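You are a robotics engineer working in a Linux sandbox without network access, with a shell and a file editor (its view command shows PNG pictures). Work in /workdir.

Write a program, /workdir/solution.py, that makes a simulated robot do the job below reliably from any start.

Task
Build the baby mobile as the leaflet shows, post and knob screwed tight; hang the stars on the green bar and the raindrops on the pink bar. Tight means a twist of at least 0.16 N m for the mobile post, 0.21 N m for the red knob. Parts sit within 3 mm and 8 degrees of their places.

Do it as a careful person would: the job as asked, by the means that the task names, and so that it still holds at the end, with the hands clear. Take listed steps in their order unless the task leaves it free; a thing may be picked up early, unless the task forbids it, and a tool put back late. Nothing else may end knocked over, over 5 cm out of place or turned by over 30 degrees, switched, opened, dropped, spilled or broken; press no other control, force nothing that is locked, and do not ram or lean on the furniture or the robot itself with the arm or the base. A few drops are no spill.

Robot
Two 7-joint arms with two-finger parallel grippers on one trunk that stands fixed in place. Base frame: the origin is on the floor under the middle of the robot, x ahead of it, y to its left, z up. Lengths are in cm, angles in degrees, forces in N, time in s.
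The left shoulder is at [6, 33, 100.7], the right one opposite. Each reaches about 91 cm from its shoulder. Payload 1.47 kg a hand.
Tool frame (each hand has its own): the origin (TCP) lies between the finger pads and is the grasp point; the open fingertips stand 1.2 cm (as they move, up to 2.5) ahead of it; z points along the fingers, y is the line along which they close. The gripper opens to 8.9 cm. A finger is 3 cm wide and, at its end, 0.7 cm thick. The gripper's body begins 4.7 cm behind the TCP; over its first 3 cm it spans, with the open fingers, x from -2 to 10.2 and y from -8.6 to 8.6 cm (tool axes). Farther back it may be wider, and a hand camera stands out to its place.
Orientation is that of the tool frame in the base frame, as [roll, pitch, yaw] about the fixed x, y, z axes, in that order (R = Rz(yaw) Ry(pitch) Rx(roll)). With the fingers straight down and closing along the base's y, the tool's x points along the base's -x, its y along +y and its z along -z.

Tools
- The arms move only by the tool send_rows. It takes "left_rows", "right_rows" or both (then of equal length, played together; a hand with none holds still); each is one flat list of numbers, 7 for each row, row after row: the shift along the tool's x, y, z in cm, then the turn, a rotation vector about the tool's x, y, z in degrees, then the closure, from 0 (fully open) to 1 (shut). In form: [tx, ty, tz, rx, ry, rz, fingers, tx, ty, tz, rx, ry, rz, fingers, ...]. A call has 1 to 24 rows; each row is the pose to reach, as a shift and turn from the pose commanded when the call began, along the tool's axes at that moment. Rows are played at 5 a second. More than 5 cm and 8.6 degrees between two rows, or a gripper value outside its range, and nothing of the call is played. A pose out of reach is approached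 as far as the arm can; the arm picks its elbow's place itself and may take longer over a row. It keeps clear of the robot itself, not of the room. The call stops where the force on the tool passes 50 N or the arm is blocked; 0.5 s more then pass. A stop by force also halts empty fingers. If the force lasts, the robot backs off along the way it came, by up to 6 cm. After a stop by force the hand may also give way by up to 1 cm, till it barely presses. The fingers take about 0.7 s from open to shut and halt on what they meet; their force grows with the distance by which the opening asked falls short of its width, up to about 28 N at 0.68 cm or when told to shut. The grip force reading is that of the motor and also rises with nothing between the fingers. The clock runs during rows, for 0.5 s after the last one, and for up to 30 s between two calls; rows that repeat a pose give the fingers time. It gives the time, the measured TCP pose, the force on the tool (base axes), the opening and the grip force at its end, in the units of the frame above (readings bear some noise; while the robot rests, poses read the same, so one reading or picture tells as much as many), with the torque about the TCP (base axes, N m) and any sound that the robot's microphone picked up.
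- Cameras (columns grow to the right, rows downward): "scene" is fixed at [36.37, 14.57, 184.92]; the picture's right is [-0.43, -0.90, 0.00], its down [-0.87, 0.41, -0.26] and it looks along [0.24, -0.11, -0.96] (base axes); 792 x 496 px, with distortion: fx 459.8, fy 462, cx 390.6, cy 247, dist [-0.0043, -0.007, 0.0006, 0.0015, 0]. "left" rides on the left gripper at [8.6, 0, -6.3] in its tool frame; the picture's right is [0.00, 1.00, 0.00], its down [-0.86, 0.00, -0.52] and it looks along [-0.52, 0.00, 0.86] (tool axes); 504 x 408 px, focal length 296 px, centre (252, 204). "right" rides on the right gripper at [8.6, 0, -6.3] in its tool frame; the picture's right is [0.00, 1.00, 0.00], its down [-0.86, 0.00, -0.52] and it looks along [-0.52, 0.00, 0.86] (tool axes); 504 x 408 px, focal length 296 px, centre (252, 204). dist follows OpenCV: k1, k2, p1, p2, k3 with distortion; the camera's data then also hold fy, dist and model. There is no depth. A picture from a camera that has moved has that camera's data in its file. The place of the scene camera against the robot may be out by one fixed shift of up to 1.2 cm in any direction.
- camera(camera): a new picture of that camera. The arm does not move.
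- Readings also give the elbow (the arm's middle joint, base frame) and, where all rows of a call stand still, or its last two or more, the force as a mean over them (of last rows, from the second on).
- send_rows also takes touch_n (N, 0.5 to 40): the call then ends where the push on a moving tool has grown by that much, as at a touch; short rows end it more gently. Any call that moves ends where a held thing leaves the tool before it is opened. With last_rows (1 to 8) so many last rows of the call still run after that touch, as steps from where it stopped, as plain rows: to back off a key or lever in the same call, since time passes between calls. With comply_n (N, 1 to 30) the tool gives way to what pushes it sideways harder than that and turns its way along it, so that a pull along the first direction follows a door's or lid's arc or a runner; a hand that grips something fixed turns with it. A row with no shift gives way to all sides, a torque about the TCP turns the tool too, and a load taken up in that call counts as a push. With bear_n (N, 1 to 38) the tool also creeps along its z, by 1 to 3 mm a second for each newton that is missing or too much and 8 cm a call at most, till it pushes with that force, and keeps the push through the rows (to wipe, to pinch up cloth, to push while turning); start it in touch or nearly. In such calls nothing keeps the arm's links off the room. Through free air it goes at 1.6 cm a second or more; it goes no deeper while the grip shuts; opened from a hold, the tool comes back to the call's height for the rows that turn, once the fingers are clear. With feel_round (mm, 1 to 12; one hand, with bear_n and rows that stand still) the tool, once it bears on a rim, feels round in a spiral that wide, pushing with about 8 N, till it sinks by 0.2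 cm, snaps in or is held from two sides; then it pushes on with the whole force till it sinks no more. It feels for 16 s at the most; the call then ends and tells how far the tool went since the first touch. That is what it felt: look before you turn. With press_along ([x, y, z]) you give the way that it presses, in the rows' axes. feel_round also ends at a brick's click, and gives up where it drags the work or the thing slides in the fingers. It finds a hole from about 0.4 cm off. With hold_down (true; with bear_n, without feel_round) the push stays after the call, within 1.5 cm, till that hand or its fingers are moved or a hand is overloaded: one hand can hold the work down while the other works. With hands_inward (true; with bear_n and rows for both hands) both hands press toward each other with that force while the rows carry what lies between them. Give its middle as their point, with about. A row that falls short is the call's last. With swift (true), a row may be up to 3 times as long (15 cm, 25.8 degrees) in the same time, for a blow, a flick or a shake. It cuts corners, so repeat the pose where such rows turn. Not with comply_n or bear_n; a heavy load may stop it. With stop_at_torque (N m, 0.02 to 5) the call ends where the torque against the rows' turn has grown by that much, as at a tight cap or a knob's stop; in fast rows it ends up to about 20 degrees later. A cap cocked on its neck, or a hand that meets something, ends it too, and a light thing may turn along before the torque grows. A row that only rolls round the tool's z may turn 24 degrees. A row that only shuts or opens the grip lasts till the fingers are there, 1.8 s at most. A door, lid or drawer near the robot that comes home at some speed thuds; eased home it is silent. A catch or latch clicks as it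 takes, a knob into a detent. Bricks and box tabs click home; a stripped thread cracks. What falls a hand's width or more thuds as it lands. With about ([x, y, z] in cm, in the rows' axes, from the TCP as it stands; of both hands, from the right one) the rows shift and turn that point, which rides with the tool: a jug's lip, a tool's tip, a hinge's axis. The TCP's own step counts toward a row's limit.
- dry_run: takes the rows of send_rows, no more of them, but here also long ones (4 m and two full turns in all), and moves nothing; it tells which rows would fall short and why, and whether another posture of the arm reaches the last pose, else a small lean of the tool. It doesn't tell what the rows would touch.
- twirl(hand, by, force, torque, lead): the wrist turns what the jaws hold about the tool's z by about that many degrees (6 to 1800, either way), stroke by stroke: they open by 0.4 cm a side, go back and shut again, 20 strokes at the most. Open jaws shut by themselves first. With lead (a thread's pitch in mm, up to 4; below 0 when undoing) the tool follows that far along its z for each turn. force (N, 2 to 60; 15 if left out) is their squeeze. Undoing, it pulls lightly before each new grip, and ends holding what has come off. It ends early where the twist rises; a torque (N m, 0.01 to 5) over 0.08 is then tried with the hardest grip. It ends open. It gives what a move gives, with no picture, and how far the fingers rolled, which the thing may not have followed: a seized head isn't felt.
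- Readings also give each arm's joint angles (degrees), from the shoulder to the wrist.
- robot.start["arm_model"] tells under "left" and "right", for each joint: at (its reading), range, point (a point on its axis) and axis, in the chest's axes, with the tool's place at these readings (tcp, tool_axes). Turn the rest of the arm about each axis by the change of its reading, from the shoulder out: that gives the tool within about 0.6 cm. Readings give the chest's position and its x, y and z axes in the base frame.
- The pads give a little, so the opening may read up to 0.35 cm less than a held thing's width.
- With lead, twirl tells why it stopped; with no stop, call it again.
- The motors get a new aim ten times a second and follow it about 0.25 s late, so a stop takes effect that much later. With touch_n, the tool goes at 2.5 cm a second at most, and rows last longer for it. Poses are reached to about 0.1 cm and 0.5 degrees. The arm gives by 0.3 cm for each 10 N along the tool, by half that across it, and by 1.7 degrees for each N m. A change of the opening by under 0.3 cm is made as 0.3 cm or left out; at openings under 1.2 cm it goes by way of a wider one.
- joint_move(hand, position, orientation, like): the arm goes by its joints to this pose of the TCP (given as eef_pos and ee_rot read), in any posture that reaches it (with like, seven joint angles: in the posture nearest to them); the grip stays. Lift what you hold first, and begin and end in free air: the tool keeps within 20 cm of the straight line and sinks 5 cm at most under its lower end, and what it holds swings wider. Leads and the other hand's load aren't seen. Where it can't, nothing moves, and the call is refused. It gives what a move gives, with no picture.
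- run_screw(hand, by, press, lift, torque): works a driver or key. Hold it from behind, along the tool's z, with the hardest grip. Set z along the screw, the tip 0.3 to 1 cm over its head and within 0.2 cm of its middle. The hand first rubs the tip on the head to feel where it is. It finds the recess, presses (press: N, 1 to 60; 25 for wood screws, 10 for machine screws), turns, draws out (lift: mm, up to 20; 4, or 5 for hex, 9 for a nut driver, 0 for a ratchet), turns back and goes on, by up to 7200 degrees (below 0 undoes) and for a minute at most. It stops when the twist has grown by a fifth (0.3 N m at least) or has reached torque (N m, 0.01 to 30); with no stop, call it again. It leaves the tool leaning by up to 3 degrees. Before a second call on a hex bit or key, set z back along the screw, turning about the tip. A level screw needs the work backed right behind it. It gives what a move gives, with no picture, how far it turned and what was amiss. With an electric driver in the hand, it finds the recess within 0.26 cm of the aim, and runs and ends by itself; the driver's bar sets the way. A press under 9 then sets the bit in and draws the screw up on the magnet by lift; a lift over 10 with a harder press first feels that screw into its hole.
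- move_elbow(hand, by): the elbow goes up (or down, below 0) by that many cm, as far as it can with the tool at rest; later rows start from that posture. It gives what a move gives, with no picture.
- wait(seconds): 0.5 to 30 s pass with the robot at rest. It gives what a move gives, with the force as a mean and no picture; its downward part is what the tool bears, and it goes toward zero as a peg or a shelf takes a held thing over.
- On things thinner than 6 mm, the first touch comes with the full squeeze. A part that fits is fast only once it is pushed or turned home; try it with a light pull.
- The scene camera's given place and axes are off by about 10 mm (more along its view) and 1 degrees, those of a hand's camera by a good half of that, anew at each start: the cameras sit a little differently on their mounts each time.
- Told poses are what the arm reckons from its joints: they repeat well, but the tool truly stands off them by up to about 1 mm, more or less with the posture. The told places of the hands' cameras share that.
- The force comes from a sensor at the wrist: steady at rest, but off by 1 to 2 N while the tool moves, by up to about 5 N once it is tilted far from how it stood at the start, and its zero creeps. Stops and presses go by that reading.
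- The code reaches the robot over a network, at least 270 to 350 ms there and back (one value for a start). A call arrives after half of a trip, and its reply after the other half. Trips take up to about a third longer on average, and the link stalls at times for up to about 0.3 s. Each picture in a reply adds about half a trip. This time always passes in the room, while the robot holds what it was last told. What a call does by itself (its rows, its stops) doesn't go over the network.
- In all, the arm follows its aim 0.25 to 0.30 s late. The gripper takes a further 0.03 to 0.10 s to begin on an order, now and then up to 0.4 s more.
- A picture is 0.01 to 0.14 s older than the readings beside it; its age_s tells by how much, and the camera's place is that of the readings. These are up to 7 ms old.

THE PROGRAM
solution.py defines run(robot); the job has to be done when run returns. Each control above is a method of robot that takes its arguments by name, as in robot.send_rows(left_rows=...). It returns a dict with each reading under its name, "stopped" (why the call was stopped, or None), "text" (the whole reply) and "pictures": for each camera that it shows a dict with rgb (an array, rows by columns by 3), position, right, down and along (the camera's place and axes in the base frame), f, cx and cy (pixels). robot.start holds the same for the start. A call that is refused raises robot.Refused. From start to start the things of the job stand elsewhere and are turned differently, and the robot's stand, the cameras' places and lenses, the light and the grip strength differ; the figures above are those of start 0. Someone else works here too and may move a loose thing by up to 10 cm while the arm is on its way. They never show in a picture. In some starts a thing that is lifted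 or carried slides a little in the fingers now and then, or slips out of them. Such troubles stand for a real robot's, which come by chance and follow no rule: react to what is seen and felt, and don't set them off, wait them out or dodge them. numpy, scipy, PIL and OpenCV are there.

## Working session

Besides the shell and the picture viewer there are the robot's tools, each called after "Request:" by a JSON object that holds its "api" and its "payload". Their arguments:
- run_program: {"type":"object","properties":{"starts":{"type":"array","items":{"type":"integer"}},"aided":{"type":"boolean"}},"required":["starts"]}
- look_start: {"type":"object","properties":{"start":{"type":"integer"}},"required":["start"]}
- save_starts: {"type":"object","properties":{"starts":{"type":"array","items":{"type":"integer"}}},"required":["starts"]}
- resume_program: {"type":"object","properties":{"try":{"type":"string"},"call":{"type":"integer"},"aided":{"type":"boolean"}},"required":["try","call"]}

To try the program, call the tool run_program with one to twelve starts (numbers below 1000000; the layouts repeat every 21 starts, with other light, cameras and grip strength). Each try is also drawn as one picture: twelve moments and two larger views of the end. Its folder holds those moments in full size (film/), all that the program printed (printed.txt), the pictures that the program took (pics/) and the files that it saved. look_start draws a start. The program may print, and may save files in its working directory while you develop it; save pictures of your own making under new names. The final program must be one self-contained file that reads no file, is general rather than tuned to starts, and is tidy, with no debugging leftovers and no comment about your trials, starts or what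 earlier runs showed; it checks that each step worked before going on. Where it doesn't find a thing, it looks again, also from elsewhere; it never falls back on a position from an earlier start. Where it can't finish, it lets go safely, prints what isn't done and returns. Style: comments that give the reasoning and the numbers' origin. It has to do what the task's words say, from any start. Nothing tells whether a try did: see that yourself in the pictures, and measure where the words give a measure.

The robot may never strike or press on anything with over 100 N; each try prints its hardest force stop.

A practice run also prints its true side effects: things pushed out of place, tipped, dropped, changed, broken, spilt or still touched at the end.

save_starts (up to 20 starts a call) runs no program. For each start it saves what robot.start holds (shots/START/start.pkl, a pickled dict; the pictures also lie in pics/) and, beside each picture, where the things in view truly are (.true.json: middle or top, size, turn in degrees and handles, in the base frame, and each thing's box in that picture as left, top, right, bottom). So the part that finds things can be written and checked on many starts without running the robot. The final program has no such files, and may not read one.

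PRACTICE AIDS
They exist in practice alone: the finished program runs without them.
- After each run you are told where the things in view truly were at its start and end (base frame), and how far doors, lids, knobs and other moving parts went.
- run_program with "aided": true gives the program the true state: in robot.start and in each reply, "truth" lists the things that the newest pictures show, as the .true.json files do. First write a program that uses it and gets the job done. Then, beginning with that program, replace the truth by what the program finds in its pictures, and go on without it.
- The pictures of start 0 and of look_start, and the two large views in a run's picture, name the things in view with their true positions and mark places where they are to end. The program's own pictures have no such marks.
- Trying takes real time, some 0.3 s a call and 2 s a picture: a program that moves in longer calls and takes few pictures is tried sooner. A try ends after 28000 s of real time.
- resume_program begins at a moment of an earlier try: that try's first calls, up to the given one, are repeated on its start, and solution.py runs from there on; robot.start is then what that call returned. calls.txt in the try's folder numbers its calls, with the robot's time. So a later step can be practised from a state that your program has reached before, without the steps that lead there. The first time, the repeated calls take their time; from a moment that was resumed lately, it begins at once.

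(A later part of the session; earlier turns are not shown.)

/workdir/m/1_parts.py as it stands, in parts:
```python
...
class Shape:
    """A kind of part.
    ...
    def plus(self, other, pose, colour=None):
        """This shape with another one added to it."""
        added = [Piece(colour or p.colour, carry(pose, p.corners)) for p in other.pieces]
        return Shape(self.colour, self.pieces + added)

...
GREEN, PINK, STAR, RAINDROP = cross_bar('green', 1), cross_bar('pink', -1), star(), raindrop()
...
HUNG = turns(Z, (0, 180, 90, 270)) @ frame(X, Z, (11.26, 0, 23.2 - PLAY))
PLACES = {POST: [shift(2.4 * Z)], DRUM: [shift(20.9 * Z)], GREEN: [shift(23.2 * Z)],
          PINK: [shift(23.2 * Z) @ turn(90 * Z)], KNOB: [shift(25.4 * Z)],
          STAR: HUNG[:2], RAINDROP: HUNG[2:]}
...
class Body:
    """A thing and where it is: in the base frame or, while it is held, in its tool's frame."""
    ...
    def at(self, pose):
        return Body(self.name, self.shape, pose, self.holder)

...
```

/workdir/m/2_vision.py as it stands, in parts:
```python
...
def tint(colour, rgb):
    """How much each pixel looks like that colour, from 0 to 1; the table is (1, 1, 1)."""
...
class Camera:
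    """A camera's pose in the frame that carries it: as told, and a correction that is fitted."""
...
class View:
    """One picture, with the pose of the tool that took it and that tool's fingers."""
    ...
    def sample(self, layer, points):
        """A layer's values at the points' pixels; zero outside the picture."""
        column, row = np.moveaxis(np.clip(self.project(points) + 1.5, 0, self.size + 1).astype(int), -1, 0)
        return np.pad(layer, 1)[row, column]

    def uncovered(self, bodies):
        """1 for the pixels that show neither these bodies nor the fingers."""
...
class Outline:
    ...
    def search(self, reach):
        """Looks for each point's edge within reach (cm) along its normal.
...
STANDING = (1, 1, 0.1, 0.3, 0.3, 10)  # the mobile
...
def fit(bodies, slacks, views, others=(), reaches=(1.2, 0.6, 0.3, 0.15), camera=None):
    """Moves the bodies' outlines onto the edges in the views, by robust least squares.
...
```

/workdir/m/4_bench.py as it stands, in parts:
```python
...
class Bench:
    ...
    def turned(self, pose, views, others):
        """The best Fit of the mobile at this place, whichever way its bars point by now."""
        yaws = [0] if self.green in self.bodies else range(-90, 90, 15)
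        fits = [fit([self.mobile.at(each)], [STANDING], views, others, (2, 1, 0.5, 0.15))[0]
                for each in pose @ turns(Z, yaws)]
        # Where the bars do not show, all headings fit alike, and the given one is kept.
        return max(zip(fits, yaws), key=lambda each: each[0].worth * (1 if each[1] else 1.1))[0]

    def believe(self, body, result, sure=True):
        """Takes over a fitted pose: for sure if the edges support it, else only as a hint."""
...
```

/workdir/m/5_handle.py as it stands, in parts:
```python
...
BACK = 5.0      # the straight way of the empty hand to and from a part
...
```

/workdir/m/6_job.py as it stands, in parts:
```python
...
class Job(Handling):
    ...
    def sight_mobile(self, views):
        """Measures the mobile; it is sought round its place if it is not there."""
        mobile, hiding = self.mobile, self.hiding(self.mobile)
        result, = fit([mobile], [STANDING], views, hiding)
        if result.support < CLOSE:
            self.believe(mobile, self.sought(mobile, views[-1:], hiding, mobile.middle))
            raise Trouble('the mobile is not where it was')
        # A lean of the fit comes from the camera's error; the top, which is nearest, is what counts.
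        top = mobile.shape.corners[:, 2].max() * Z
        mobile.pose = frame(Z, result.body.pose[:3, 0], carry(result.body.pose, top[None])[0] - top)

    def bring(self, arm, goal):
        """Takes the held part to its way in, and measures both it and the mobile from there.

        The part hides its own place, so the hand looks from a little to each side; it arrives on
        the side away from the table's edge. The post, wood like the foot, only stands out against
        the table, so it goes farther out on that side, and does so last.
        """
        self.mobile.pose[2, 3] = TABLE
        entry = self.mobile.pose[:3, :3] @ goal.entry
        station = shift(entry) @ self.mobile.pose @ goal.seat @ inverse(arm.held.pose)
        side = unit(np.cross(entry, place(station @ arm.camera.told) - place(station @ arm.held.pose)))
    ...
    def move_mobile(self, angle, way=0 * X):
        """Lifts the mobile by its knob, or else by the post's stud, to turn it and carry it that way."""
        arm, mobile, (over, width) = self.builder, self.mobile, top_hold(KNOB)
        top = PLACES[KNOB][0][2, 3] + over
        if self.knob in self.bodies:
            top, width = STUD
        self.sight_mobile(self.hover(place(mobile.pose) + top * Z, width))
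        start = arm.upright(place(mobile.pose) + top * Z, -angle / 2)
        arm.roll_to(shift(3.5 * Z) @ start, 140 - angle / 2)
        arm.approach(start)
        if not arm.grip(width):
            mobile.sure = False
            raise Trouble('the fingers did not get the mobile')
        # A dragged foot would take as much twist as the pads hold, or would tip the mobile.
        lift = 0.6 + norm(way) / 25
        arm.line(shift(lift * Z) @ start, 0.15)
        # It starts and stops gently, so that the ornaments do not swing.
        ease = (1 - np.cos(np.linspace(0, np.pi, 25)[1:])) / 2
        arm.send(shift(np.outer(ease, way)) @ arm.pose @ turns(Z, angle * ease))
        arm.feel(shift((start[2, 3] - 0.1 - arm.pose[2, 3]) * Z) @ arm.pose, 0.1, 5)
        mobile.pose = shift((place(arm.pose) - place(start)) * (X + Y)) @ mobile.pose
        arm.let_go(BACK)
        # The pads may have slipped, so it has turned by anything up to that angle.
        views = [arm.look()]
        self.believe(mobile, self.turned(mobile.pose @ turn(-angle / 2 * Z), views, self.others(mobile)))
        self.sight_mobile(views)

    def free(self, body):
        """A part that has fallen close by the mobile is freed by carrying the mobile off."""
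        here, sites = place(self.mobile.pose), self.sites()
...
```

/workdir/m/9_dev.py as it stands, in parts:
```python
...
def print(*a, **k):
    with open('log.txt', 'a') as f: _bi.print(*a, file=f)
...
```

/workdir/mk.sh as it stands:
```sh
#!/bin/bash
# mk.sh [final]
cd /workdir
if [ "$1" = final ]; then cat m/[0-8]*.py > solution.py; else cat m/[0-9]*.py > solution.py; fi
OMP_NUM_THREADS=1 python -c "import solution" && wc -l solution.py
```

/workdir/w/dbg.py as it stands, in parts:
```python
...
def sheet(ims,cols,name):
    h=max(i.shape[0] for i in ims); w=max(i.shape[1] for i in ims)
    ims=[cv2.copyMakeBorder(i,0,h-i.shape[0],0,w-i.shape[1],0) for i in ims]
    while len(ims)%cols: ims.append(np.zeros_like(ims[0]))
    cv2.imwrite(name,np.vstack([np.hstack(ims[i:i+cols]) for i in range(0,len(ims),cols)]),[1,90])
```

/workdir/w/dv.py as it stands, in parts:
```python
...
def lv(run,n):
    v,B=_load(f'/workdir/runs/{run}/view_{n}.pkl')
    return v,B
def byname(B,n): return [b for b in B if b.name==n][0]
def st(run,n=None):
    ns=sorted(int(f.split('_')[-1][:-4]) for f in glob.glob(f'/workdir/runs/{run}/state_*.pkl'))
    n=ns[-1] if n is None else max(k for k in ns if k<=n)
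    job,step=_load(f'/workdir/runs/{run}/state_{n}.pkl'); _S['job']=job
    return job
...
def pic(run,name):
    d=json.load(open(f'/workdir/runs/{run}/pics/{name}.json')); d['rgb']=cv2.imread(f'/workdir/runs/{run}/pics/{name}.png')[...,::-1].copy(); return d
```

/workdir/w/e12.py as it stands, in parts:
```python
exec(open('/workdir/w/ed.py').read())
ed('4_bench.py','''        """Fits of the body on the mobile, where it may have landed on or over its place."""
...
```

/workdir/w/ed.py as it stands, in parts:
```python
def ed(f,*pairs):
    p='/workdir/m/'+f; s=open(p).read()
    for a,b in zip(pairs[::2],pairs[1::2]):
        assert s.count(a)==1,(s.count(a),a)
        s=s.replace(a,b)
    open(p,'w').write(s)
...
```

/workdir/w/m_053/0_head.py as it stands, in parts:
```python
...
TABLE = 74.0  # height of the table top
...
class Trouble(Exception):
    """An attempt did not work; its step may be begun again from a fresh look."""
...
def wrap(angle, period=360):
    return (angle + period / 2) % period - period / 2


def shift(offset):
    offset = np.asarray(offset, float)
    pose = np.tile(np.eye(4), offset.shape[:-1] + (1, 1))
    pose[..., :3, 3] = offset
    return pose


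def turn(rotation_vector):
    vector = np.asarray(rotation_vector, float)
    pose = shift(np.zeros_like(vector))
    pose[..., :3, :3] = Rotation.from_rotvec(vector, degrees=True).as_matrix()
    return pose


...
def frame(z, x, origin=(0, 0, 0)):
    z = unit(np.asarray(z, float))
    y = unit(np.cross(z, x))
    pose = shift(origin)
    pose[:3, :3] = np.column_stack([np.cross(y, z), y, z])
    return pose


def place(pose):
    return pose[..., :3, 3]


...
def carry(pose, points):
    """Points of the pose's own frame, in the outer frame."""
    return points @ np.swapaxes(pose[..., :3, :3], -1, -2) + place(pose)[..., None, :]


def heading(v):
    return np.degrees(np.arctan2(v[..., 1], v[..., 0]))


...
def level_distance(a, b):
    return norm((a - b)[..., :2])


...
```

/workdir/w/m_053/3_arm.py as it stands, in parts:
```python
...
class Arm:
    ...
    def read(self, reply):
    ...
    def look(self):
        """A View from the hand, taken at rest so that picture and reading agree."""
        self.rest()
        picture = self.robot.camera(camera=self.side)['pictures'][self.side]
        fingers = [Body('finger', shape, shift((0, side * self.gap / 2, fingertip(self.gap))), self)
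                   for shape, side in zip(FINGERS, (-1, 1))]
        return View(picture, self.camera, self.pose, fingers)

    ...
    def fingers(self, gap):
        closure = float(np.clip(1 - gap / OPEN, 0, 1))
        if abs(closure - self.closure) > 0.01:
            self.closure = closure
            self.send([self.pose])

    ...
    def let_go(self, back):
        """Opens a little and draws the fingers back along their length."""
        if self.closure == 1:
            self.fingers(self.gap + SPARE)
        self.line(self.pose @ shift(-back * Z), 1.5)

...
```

View /workdir/runs/056_start220/film.png

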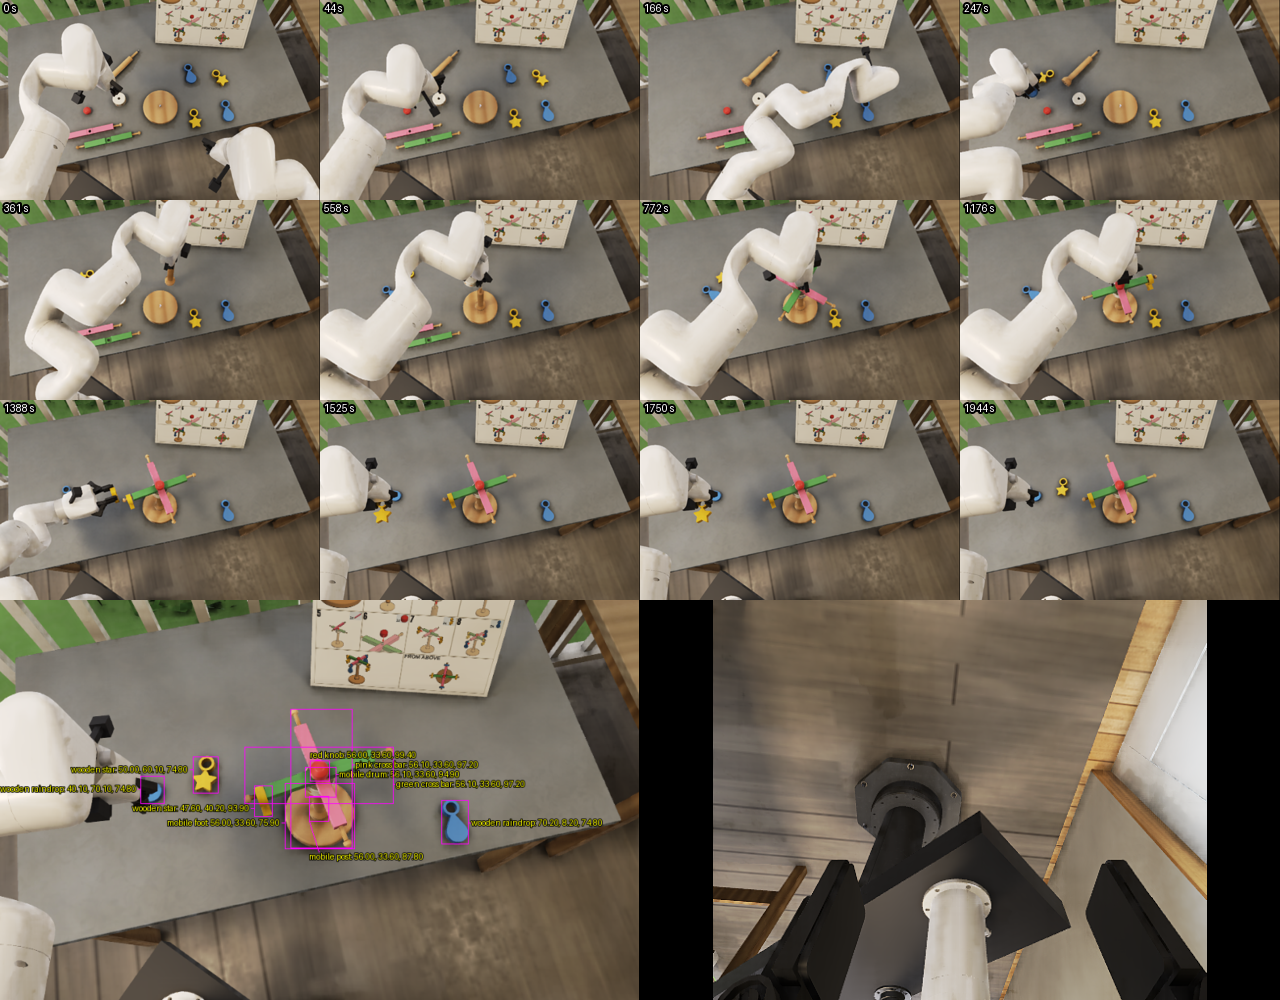

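```bash
cd /workdir/runs/056_start220; awk '$2>1130 && $2<1400' calls.txt | cut -c1-120 | awk '{printf "%s:%s:%s  ", $1,$2,$4} END {print ""}'; ls pics | tail -130 | tr '\n' ' '
```

```text
625:1130.4:send_rows  626:1131.7:wait  627:1132.1:camera  628:1135.1:send_rows  629:1136.2:send_rows  630:1137.2:send_rows  631:1138.3:send_rows  632:1140.9:send_rows  633:1142.0:send_rows  634:1143.0:send_rows  635:1144.1:send_rows  636:1145.8:send_rows  637:1147.5:send_rows  638:1153.2:send_rows  639:1154.8:send_rows  640:1156.1:send_rows  641:1157.7:send_rows  642:1159.0:wait  643:1159.4:camera  644:1161.7:send_rows  645:1163.7:send_rows  646:1165.0:wait  647:1165.3:camera  648:1168.5:send_rows  649:1169.5:send_rows  650:1170.6:send_rows  651:1171.7:send_rows  652:1173.0:wait  653:1173.3:camera  654:1175.7:send_rows  655:1176.8:send_rows  656:1178.0:send_rows  657:1179.0:send_rows  658:1181.7:send_rows  659:1182.7:send_rows  660:1183.8:send_rows  661:1184.8:send_rows  662:1186.3:send_rows  663:1187.9:send_rows  664:1193.6:send_rows  665:1195.2:send_rows  666:1197.8:send_rows  667:1199.4:send_rows  668:1200.8:wait  669:1201.1:camera  670:1203.5:send_rows  671:1204.7:send_rows  672:1206.0:wait  673:1206.3:camera  674:1209.5:send_rows  675:1210.6:send_rows  676:1211.7:send_rows  677:1212.8:send_rows  678:1214.1:wait  679:1214.5:camera  680:1217.0:send_rows  681:1218.1:send_rows  682:1220.7:send_rows  683:1221.8:send_rows  684:1222.8:send_rows  685:1223.9:send_rows  686:1225.1:send_rows  687:1227.0:send_rows  688:1232.7:send_rows  689:1234.3:send_rows  690:1236.4:send_rows  691:1238.1:send_rows  692:1239.4:wait  693:1239.7:camera  694:1243.1:send_rows  695:1246.1:send_rows  696:1247.4:wait  697:1247.8:camera  698:1250.0:send_rows  699:1251.3:wait  700:1251.6:camera  701:1253.0:send_rows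  702:1255.8:send_rows  703:1256.9:send_rows  704:1258.0:send_rows  705:1259.2:send_rows  706:1260.9:send_rows  707:1262.2:wait  708:1262.6:camera  709:1264.5:send_rows  710:1265.8:wait  711:1266.2:camera  712:1283.0:send_rows  713:1288.6:send_rows  714:1291.3:send_rows  715:1292.4:move_elbow  716:1293.7:wait  717:1294.1:camera  718:1295.4:move_elbow  719:1297.3:send_rows  720:1298.5:move_elbow  721:1299.8:wait  722:1300.1:camera  723:1316.2:send_rows  724:1317.6:wait  725:1318.0:camera  726:1338.5:send_rows  727:1339.8:wait  728:1340.2:camera  729:1343.4:send_rows  730:1346.5:send_rows  731:1347.8:send_rows  732:1349.4:send_rows  733:1350.8:wait  734:1351.1:camera  735:1352.6:send_rows  736:1357.3:send_rows  737:1358.6:wait  738:1359.0:camera  739:1361.1:send_rows  740:1362.4:wait  741:1362.7:camera  742:1364.2:send_rows  743:1367.1:send_rows  744:1368.1:send_rows  745:1369.2:send_rows  746:1370.2:send_rows  747:1372.0:send_rows  748:1373.3:wait  749:1373.6:camera  750:1375.5:send_rows  751:1376.8:wait  752:1377.2:camera  753:1384.4:send_rows  754:1387.7:send_rows  755:1389.0:wait  756:1389.3:camera  757:1391.8:send_rows  758:1393.1:wait  759:1393.4:camera  760:1395.0:send_rows  761:1396.1:send_rows  762:1397.1:send_rows  
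667_left.json 667_left.png 673_left.json 673_left.png 689_left.json 689_left.png 693_left.json 693_left.png 699_left.json 699_left.png 716_left.json 716_left.png 720_left.json 720_left.png 726_left.json 726_left.png 741_left.json 741_left.png 745_left.json 745_left.png 748_left.json 748_left.png 756_left.json 756_left.png 759_left.json 759_left.png 765_left.json 765_left.png 770_left.json 770_left.png 774_left.json 774_left.png 777_left.json 777_left.png 783_left.json 783_left.png 787_left.json 787_left.png 790_left.json 790_left.png 798_left.json 798_left.png 801_left.json 801_left.png 806_left.json 806_left.png 809_left.json 809_left.png 817_scene.json 817_scene.png 821_right.json 821_right.png 824_right.json 824_right.png 826_left.json 826_left.png 832_left.json 832_left.png 835_left.json 835_left.png 843_left.json 843_left.png 846_left.json 846_left.png 849_left.json 849_left.png 858_left.json 858_left.png 861_left.json 861_left.png 864_left.json 864_left.png 872_scene.json 872_scene.png 876_right.json 876_right.png 880_right.json 880_right.png 882_left.json 882_left.png 888_left.json 888_left.png 891_left.json 891_left.png 899_left.json 899_left.png 902_left.json 902_left.png 905_left.json 905_left.png 912_left.json 912_left.png 915_left.json 915_left.png 918_left.json 918_left.png 926_scene.json 926_scene.png 930_right.json 930_right.png 934_right.json 934_right.png 936_left.json 936_left.png 942_left.json 942_left.png 945_left.json 945_left.png 953_left.json 953_left.png 956_left.json 956_left.png 959_left.json 959_left.png 967_left.json 967_left.png 971_left.json 971_left.png 974_left.json 974_left.png 982_scene.json 982_scene.png 986_right.json 986_right.png 989_right.json 989_right.png 991_left.json 991_left.png 997_left.json 997_left.png 
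```

```bash
cd /workdir/runs/056_start220; python - <<'E'
from PIL import Image, ImageDraw
import glob,re
fs=sorted(glob.glob('pics/*.png'),key=lambda f:int(re.search(r'(\d+)_',f).group(1)))
fs=[f for f in fs if 585<=int(re.search(r'(\d+)_',f).group(1))<=765]
print(len(fs))
W,H=336,272
n=len(fs);cols=6
im=Image.new('RGB',(cols*W,((n+cols-1)//cols)*H))
for k,f in enumerate(fs):
    p=Image.open(f).resize((W,H)); ImageDraw.Draw(p).text((3,3),f[5:],fill=(255,255,0)); im.paste(p,((k%cols)*W,(k//cols)*H))
im.save('/workdir/w/sheet.png')
E
```

```text
27
```

View /workdir/w/sheet.png

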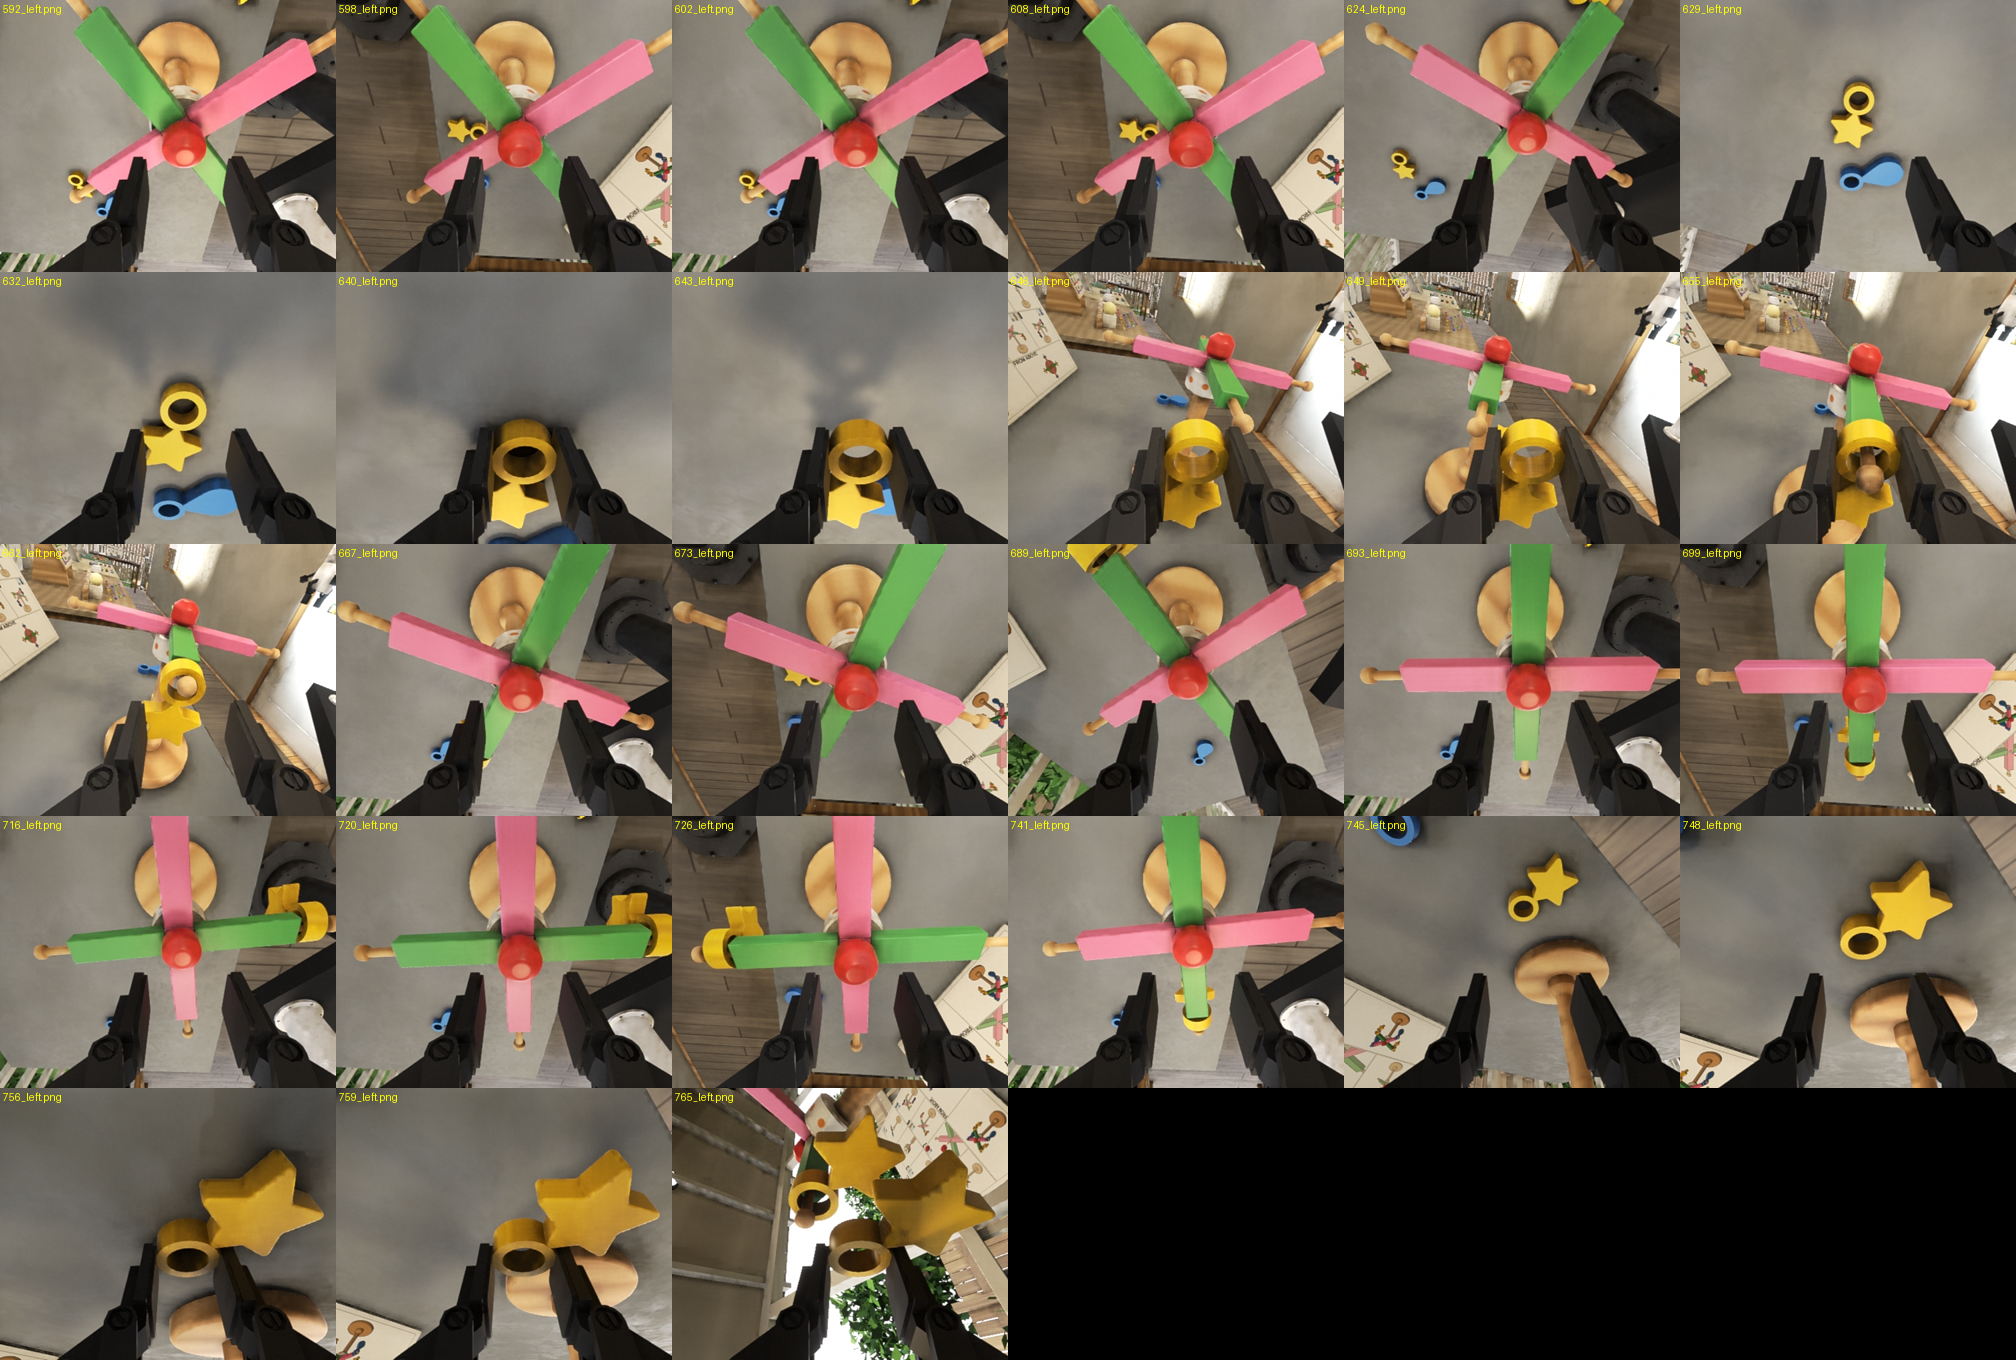

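```bash
cd /workdir; cat m/9_dev.py; cat w/dv.py; for d in runs/05*; do echo -n "$d:$(ls $d | grep -c view_) "; done; cat runs/056_start220/pics/689_left.json
```

```text
# ================================================================ DEVELOPMENT HOOKS
import pickle as _pk, os as _os, time as _time, traceback as _tb, json as _json, inspect as _insp
np.set_printoptions(precision=2, suppress=True, linewidth=200)
_S = dict(n=0, t=0.0, truth={}, job=None, depth=0)
_CFG = _json.load(open('/workdir/w/cfg.json'))
import builtins as _bi
def print(*a, **k):
    with open('log.txt', 'a') as f: _bi.print(*a, file=f)
def _log(*a): print(f"[{_S['n']} {_S['t']:.0f}s]", *a)
class _Robot:
    def __init__(s, r):
        s._r, s.start, s.Refused = r, r.start, r.Refused; s._note(r.start)
    def _note(s, rep):
        _S['t'] = rep.get('t', _S['t']) or _S['t']; _S['last'] = rep
        if rep.get('truth'): _S['truth'] = rep['truth']
    def __getattr__(s, name):
        f = getattr(s._r, name)
        def g(**k):
            _S['n'] += 1
            try: rep = f(**k)
            except s.Refused as e:
                _log('REFUSED', name, str(e)[:200]); raise
            s._note(rep)
            snd = [l for l in rep.get('text', '').split('\n') if 'sound' in l.lower() or 'heard' in l.lower()]
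            if snd: _log('   SOUND', snd)
            odd = [l for l in rep.get('text', '').split('\n') if l and not l.startswith(('t:', 'left_', 'right_', 'chest', 'left joints', 'right joints', 'stopped', 'truth', 'heard')) and name not in ('camera', 'move_elbow')]
            if odd: _log('   TEXT', name, str(odd)[:400])
            return rep
        return g
def _p(pose):
    r = Rotation.from_matrix(pose[:3, :3]).as_euler('xyz', degrees=True)
    return f"{place(pose)} {np.round(r, 1)}"
def _truth(body):
    key = {'foot': 'foot', 'green bar': 'green', 'pink bar': 'pink'}.get(body.name, body.name)
    T = [t for t in (_S['truth'] or []) if key in t['name']]
    if not T or body.pose is None: return ''
    pose = body.holder.pose @ body.pose if body.holder else body.pose
    c = carry(pose, (FOOT if key == 'foot' else body.shape).centre[None])[0]
    t = min(T, key=lambda t: norm(np.array(t['centre']) - c))
    return f"err {c - np.array(t['centre'])} tyaw {t['yaw']} ttilt {t.get('tilt')}"
def _wrap(cls, name, before=None, after=None):
    f = getattr(cls, name)
    def g(self, *a, **k):
        if before: before(self, *a, **k)
        t0 = _time.process_time()
        r = f(self, *a, **k)
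        if after: after(self, r, *a, **k)
        if _time.process_time() - t0 > 8 and name in ('plan', 'route', 'sought', 'choose_ornament', 'check_grip'): _log('   slow', name, round(_time.process_time() - t0))
        return r
    setattr(cls, name, g)
def _nm(a): return ' '.join(x.name if isinstance(x, Body) else x.side if isinstance(x, Arm) else f'{x:.2f}' if isinstance(x, (int, float)) else '' for x in a)
def _bel(self, r, body, result, sure=True):
    if result is None: _log('  believe', body.name, 'None')
    elif sure or not r or _CFG.get('verbose'): _log('  believe', body.name, r, f'sup {result.support:.2f} n {result.good:.0f}', _p(result.body.pose), 'held' if body.holder else '', _truth(result.body))
_wrap(Bench, 'believe', after=_bel)
for _n in 'find take clear_away move_aside set_down turn_over push slide_foot bring lower start_post start_knob tighten move_mobile centre slide withdraw give_up'.split():
    _wrap(Job, _n, before=lambda self, *a, _n=_n, **k: _log(_n, _nm(a)))
_wrap(Job, 'sight_mobile', after=lambda self, r, v: _log('  mobile', _p(self.mobile.pose), _truth(self.mobile)))
_wrap(Job, 'misfit', after=lambda self, r, part, seat, *a: _log('  misfit', part.name, None if r is None else _p(r), _truth(part.at(self.mobile.pose @ seat))))
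_wrap(Job, 'choose_ornament', after=lambda self, r, *a: _log('  choose', r[0].name, r[0].middle, r[1]))
_wrap(Job, 'fetch', after=lambda self, r, body, e: _log('  fetched', r[0].side, 'goal tool', _p(self.over_seat(body, r[1].seat, 0)), 'in hand', _p(body.pose)))
for _n in ('plan', 'sought'): _wrap(Job, _n)
_wrap(Job, 'check_grip', after=lambda self, r, arm, v: _log('  in hand', _p(arm.held.pose), 'first', _p(arm.first_seen), _truth(arm.held)))
cv2.setNumThreads(1)
_wrap(Arm, 'route', after=lambda self, r, goal, *a: r is None and _log('  no route', _p(goal)))
_wrap(Arm, 'grip', after=lambda self, r, w: _log('  grip', self.side, r, f'{self.gap:.2f}/{w}', _S['last'].get(self.side + '_finger_force'), _p(self.pose), 'F', self.force))
def _snd(self, r, poses, **o):
    if r or 'bear_n' in o:
        h = ''
        if self.held and self.held.shape in PLACES: h = f"h={_S['job'].height_over(self.held, PLACES[self.held.shape][0]):.2f}"
        _log('  send', {k: v for k, v in o.items() if k != 'press_along'}, (r or '')[:50], _p(self.pose), 'F', self.force, 'T', self.torque, h)
_wrap(Arm, 'send', after=_snd)
def _look(self, v):
    if _CFG.get('views'): _dump((v, [b.at(b.pose) for b in _S['job'].bodies if b.pose is not None]), f"view_{_S['n']}.pkl")
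    if _S['truth']: _json.dump(_S['truth'], open(f"truth_{_S['n']}.json", 'w'))
_wrap(Arm, 'look', after=_look)
def _named():
    return {k: v for k, v in globals().items() if isinstance(v, (Shape, type)) and getattr(v, '__module__', None) in (Shape.__module__, None) or isinstance(v, Shape)}
class _P(_pk.Pickler):
    def persistent_id(s, o):
        if isinstance(o, _Robot): return 'ROBOT'
        if any(o is f for f in FINGERS): return 'F%d' % [o is f for f in FINGERS].index(True)
        return s.names.get(id(o))
def _dump(o, name):
    with open(name, 'wb') as f:
        p = _P(f); p.names = {id(v): k for k, v in _named().items()}; p.dump(o)
def _load(name, robot=None):
    class U(_pk.Unpickler):
        def persistent_load(s, k): return robot if k == 'ROBOT' else FINGERS[int(k[1])] if k in ('F0', 'F1') else globals()[k]
    return U(open(name, 'rb')).load()
_attempt = Job.attempt
def _att(self, step, *a):
    _S['job'] = self; _S['step'] = _S.get('step', -1) + 1
    if _S['step'] < _S.get('from', 0): return True
    if _S['step'] > _CFG.get('until', 99): raise SystemExit
    def logged(*a):
        _dump((self, _S['step']), f"state_{_S['n']}.pkl"); _log('=== STEP', _S['step'], step.__name__, _nm(a))
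        try: return step(*a)
        except (ValueError, IndexError): _log('TROUBLE BUG', _tb.format_exc()); raise
        except Trouble as e: _log('TROUBLE', e, '<', ' < '.join(f.name for f in _tb.extract_tb(e.__traceback__)[::-1] if f.name not in ('g', 'logged'))); raise
    return _attempt(self, logged, *a)
Job.attempt = _att
_run, _Job = run, Job
def run(robot):
    global Job
    robot = _Robot(robot)
    if _CFG.get('resume') and robot.start.get('t', 0) > 1:
        import glob as _g
        best = None
        for f in _CFG['resume']:
            job, step = _load(f, robot)
            d = sum(norm(place(a.pose) - robot.start[a.side + '_eef_pos']) for a in job.arms)
            if best is None or d < best[0]: best = d, job, step, f
        _, job, _S['from'], f = best
        _S['n'] = int(f.split('_')[-1][:-4]); print('resumed', f, best[0])
        for a, b in zip(job.arms, job.arms[::-1]): a.read(robot.start); a.chain.neighbour = b.chain.shoulder
        if _CFG.get('exp'):
            _S['job'] = job
            try: exec(open(_CFG['exp']).read(), dict(globals(), job=job, robot=robot))
            except Exception: print(_tb.format_exc())
            return
        class Job(_Job):
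            def __new__(cls, r):
                globals()['Job'] = _Job
                return job
    try: _run(robot)
    except SystemExit: pass
    except Exception: print(_tb.format_exc()); _bi.print(_tb.format_exc()[-600:])
    _log('END cpu', round(_time.process_time()))
import sys,glob,pickle,os,json,time
sys.path.insert(0,'/workdir')
exec(''.join(open(f).read() for f in sorted(glob.glob('/workdir/m/[0-9]*.py'))))
exec(open('/workdir/w/dbg.py').read())
def lv(run,n):
    v,B=_load(f'/workdir/runs/{run}/view_{n}.pkl')
    return v,B
def byname(B,n): return [b for b in B if b.name==n][0]
def st(run,n=None):
    ns=sorted(int(f.split('_')[-1][:-4]) for f in glob.glob(f'/workdir/runs/{run}/state_*.pkl'))
    n=ns[-1] if n is None else max(k for k in ns if k<=n)
    job,step=_load(f'/workdir/runs/{run}/state_{n}.pkl'); _S['job']=job
    return job
import builtins; print=builtins.print
def _log(*a): pass
def pic(run,name):
    d=json.load(open(f'/workdir/runs/{run}/pics/{name}.json')); d['rgb']=cv2.imread(f'/workdir/runs/{run}/pics/{name}.png')[...,::-1].copy(); return d
runs/050_start189:118 runs/050_start190:122 runs/050_start191:163 runs/050_start192:119 runs/050_start193:466 runs/050_start194:113 runs/050_start195:119 runs/050_start196:417 runs/050_start197:130 runs/050_start198:119 runs/050_start199:53 runs/050_start200:136 runs/051_start196:26 runs/052_start195:10 runs/053_start201:130 runs/053_start202:137 runs/053_start203:146 runs/053_start204:115 runs/053_start205:228 runs/053_start206:159 runs/053_start207:129 runs/053_start208:116 runs/053_start209:115 runs/053_start210:116 runs/053_start211:103 runs/053_start212:131 runs/054_start203:19 runs/055_start209:17 runs/056_start213:0 runs/056_start214:0 runs/056_start215:0 runs/056_start216:0 runs/056_start217:0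 runs/056_start218:0 runs/056_start219:0 runs/056_start220:0 runs/056_start221:0 runs/056_start222:0 runs/056_start223:0 runs/056_start224:0 {"position": [58.37, 25.03, 112.92], "right": [-0.9642, -0.2651, 0.007], "down": [-0.2231, 0.8252, 0.5189], "along": [-0.1434, 0.4988, -0.8548], "f": 296.3, "cx": 252.0, "cy": 204.0, "age_s": 0.043}
```

```bash
cd /workdir; cat > w/t220.py <<'E'
exec(open('/workdir/w/dv.py').read())
job=st('053_start201')
shape=Shape('wood',[p for p in job.mobile.shape.pieces if p.colour!='mask'])
def view(n):
    p=pic('056_start220',n); return View(p,Camera(p))
job.hung={}
job.mobile.shape=shape.plus(STAR,HUNG[0],'mask')
star=Body('star',STAR); job.hung={star:HUNG[0]}
pose=shift((56.05,33.6,TABLE))@turn(120*Z)
r=job.turned(pose,[view('667_left')],[]); before=r.body.pose; print('before',heading(before[:3,0]),r.support)
v=view('689_left')
for yaw in range(-90,90,15):
    f=fit([job.mobile.at(before@turn((yaw-75)*Z))],[STANDING],[v],[],(2,1,0.5,0.15))[0]
    print(yaw-75,'->',round(wrap(heading(f.body.pose[:3,0])-heading(before[:3,0])),1),round(f.support,2),round(f.worth,2))
r=job.turned(before@turn(-75*Z),[v],[]); print('turned by',wrap(heading(r.body.pose[:3,0])-heading(before[:3,0])))
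E
OMP_NUM_THREADS=1 python w/t220.py
```

```text
before 118.10938453763036 0.9008925639684713
-165 -> -156.8 0.79 10.82
-150 -> -156.8 0.79 10.74
-135 -> -144.9 0.23 0.14
-120 -> -120.6 0.18 0.06
-105 -> -105.0 0.2 0.09
-90 -> -90.5 0.2 0.09
-75 -> -66.9 0.35 0.62
-60 -> -62.2 0.24 0.16
-45 -> -49.6 0.22 0.11
-30 -> -29.8 0.19 0.07
-15 -> -13.7 0.22 0.11
0 -> 23.2 0.84 12.94
turned by 23.214957499303353
```

```bash
cd /workdir; cat > w/turnstat.py <<'E'
import re,glob,numpy as np
out=[]
for f in sorted(glob.glob('/workdir/runs/0[45]*/log.txt')):
    L=open(f).read().split('\n')
    for i,l in enumerate(L):
        m=re.search(r'\] move_mobile ([\d.]+)',l)
        if not m: continue
        hs=[]
        for k in L[i+1:i+25]:
            q=re.search(r'   mobile \[.*?\] \[\s*(\S+)\s+(\S+)\s+(\S+?)\s*\]',k)
            if q: hs.append(float(q.group(3)))
            if len(hs)==2 or 'TROUBLE' in k: break
        if len(hs)==2: out.append((float(m.group(1)),(hs[0]-hs[1]+60)%360-60,f))
a=np.array([o[:2] for o in out]); print(len(a))
d=a[:,1]-a[:,0]
print(np.percentile(d,[0,1,5,25,50,75,95,99,100]))
for o in out:
    if abs(o[1]-o[0])>12: print(o)
E
python w/turnstat.py
cat > w/ends.py <<'E'
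exec(open('/workdir/w/dv.py').read())
res=[]
for run in sorted(os.path.basename(d) for d in glob.glob('/workdir/runs/053*')):
    ns=sorted(int(f.split('_')[-1][:-4]) for f in glob.glob(f'/workdir/runs/{run}/view_*.pkl'))
    for n in ns[-60:]:
        try: v,B=lv(run,n)
        except Exception as e: continue
        m=byname(B,'foot')
        masks=[p for p in m.shape.pieces if p.colour=='mask']
        if not masks or m.holder: continue
        cs=np.array([p.centre for p in masks])
        hung=[(sh,s) for sh in (STAR,RAINDROP) for s in PLACES[sh] if level_distance(cs,place(s)).min()<2]
        if len(hung)%2==0: continue
        others=[b for b in B if b is not m and (not b.holder or b.holder.side==v.fingers[0].holder.side)]
        un=v.uncovered(others)
        def shown(pose): return sum(v.sample(tint(sh.colour,v.rgb)*un,carry(pose@s,sh.skin)).mean() for sh,s in hung)
        res.append((shown(m.pose)-shown(m.pose@turn(180*Z)),run,n))
d=np.array([r[0] for r in res]); print(len(d),np.percentile(d,[0,1,5,25,50,75,95,100]))
for r in sorted(res)[:25]: print(r)
E
OMP_NUM_THREADS=1 python w/ends.py
```

```text
246
[-57.1     -8.24    -5.3875  -0.78     0.       0.535    3.665    6.305
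   8.3   ]
(90.0, 32.900000000000006, '/workdir/runs/050_start200/log.txt')
390 [-0.03 -0.02 -0.01  0.    0.    0.04  0.61  0.91]
(np.float32(-0.029712796), '053_start211', 876)
(np.float32(-0.029219031), '053_start210', 893)
(np.float32(-0.024672057), '053_start212', 961)
(np.float32(-0.02390945), '053_start203', 1126)
(np.float32(-0.021946551), '053_start203', 815)
(np.float32(-0.021776667), '053_start209', 740)
(np.float32(-0.02008821), '053_start207', 737)
(np.float32(-0.01933825), '053_start206', 1201)
(np.float32(-0.015106846), '053_start211', 710)
(np.float32(-0.014221499), '053_start208', 787)
(np.float32(-0.011542588), '053_start205', 1372)
(np.float32(-0.011225642), '053_start202', 818)
(np.float32(-0.011021903), '053_start208', 780)
(np.float32(-0.010908901), '053_start210', 741)
(np.float32(-0.010558963), '053_start201', 995)
(np.float32(-0.009595752), '053_start201', 985)
(np.float32(-0.008821645), '053_start201', 816)
(np.float32(-0.008752344), '053_start209', 725)
(np.float32(-0.008072703), '053_start202', 831)
(np.float32(-0.005290942), '053_start207', 721)
(np.float32(-0.0051608086), '053_start209', 896)
(np.float32(-0.004946595), '053_start212', 948)
(np.float32(-0.0042006783), '053_start207', 730)
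(np.float32(-0.003539362), '053_start212', 945)
(np.float32(-0.0029646782), '053_start201', 744)
```

```bash
cd /workdir; cp -r m w/m_056; cat > w/e1.py <<'E'
exec(open('/workdir/w/ed.py').read())
ed('m/4_bench.py','''        """The best Fit of the mobile at this place, whichever way its bars point by now."""
''','''        """The best Fit of the mobile at this place, its bars turned by up to 90 degrees either way."""
''','''        return max(zip(fits, yaws), key=lambda each: each[0].worth * (1 if each[1] else 1.1))[0]
''','''        best = max(zip(fits, yaws), key=lambda each: each[0].worth * (1 if each[1] else 1.1))[0]
        if best.body.pose[:3, 0] @ pose[:3, 0] < 0:  # the bars fit as well with their ends swapped
            best.body.pose = best.body.pose @ turn(180 * Z)
        return best
''')
ed('m/6_job.py','''        mobile.pose = frame(Z, result.body.pose[:3, 0], carry(result.body.pose, top[None])[0] - top)
''','''        mobile.pose = frame(Z, result.body.pose[:3, 0], carry(result.body.pose, top[None])[0] - top)

        def shown(pose):  # about 0.7 for an ornament in plain view, under 0.05 for a bare peg
            return sum(view.sample(tint(part.shape.colour, view.rgb) * view.uncovered(hiding),
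                                   carry(pose @ seat, part.shape.skin)).mean()
                       for view in views for part, seat in self.hung.items())

        # Only the ornaments tell the two ends of a bar apart.
        if shown(mobile.pose @ turn(180 * Z)) > shown(mobile.pose) + 0.25:
            mobile.pose = mobile.pose @ turn(180 * Z)
            raise Trouble('the mobile stands the other way round')
''','''        mobile.pose = shift((place(arm.pose) - place(start)) * (X + Y)) @ mobile.pose
        arm.let_go(BACK)
        # The pads may have slipped, so it has turned by anything up to that angle.
        views = [arm.look()]
        self.believe(mobile, self.turned(mobile.pose @ turn(-angle / 2 * Z), views, self.others(mobile)))
''','''        # The pads may have slipped, so it has turned by anything up to that angle.
        mobile.pose = shift((place(arm.pose) - place(start)) * (X + Y)) @ mobile.pose @ turn(-angle / 2 * Z)
        mobile.sure = False
        arm.let_go(BACK)
        views = [arm.look()]
        self.believe(mobile, self.turned(mobile.pose, views, self.others(mobile)))
''')
E
python w/e1.py; OMP_NUM_THREADS=1 python w/t220.py | tail -1; cat w/ed.py
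```

```text
turned by 23.214957499303353
def ed(f,*pairs):
    p='/workdir/m/'+f; s=open(p).read()
    for a,b in zip(pairs[::2],pairs[1::2]):
        assert s.count(a)==1,(s.count(a),a)
        s=s.replace(a,b)
    open(p,'w').write(s)
def between(f,a,b,new):
    p='/workdir/m/'+f; s=open(p).read()
    assert s.count(a)==1,(s.count(a),a)
    i=s.index(a); j=s.index(b,i) if b else len(s)
    open(p,'w').write(s[:i]+new+s[j:])Traceback (most recent call last):
  File "/workdir/w/e1.py", line 2, in <module>
    ed('m/4_bench.py','''        """The best Fit of the mobile at this place, whichever way its bars point by now."""
    ~~^^^^^^^^^^^^^^^^^^^^^^^^^^^^^^^^^^^^^^^^^^^^^^^^^^^^^^^^^^^^^^^^^^^^^^^^^^^^^^^^^^^^^^^^^^^^^^^^^^^^^^^^^^^^^^^
    ''','''        """The best Fit of the mobile at this place, its bars turned by up to 90 degrees either way."""
    ^^^^^^^^^^^^^^^^^^^^^^^^^^^^^^^^^^^^^^^^^^^^^^^^^^^^^^^^^^^^^^^^^^^^^^^^^^^^^^^^^^^^^^^^^^^^^^^^^^^^^^^^^^^^^^
    ...<4 lines>...
            return best
            ^^^^^^^^^^^
    ''')
    ^^^^
  File "<string>", line 2, in ed
FileNotFoundError: [Errno 2] No such file or directory: '/workdir/m/m/4_bench.py'
```

```bash
cd /workdir; sed -i "s#ed('m/#ed('#" w/e1.py; python w/e1.py; OMP_NUM_THREADS=1 python w/t220.py | tail -1
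cat >> w/t220.py <<'E'
# backstop: belief off by half a turn, with the picture that shows the star
good=r.body.pose
for n,turned_by in (('716_left',-90),('720_left',-90),('741_left',-180)):
    v=view(n)
    pose=job.turned(good@turn(turned_by*Z),[v],[]).body.pose
    for flip in (0,180):
        job.mobile.pose=pose@turn(flip*Z); job.bodies=[job.mobile]
        for a in job.arms: a.held=None
        try: job.sight_mobile([v]); print(n,flip,'kept')
        except Trouble as e: print(n,flip,e)
E
OMP_NUM_THREADS=1 python w/t220.py | tail -7
```

```text
turned by -156.78504250069665
turned by -156.78504250069665
716_left 0 kept
716_left 180 the mobile stands the other way round
720_left 0 kept
720_left 180 the mobile stands the other way round
741_left 0 kept
741_left 180 kept
```

```bash
cd /workdir; ./mk.sh final; cp solution.py w/final_057.py; awk 'length>120' solution.py | wc -l
```

```text
2475 solution.py
0
```

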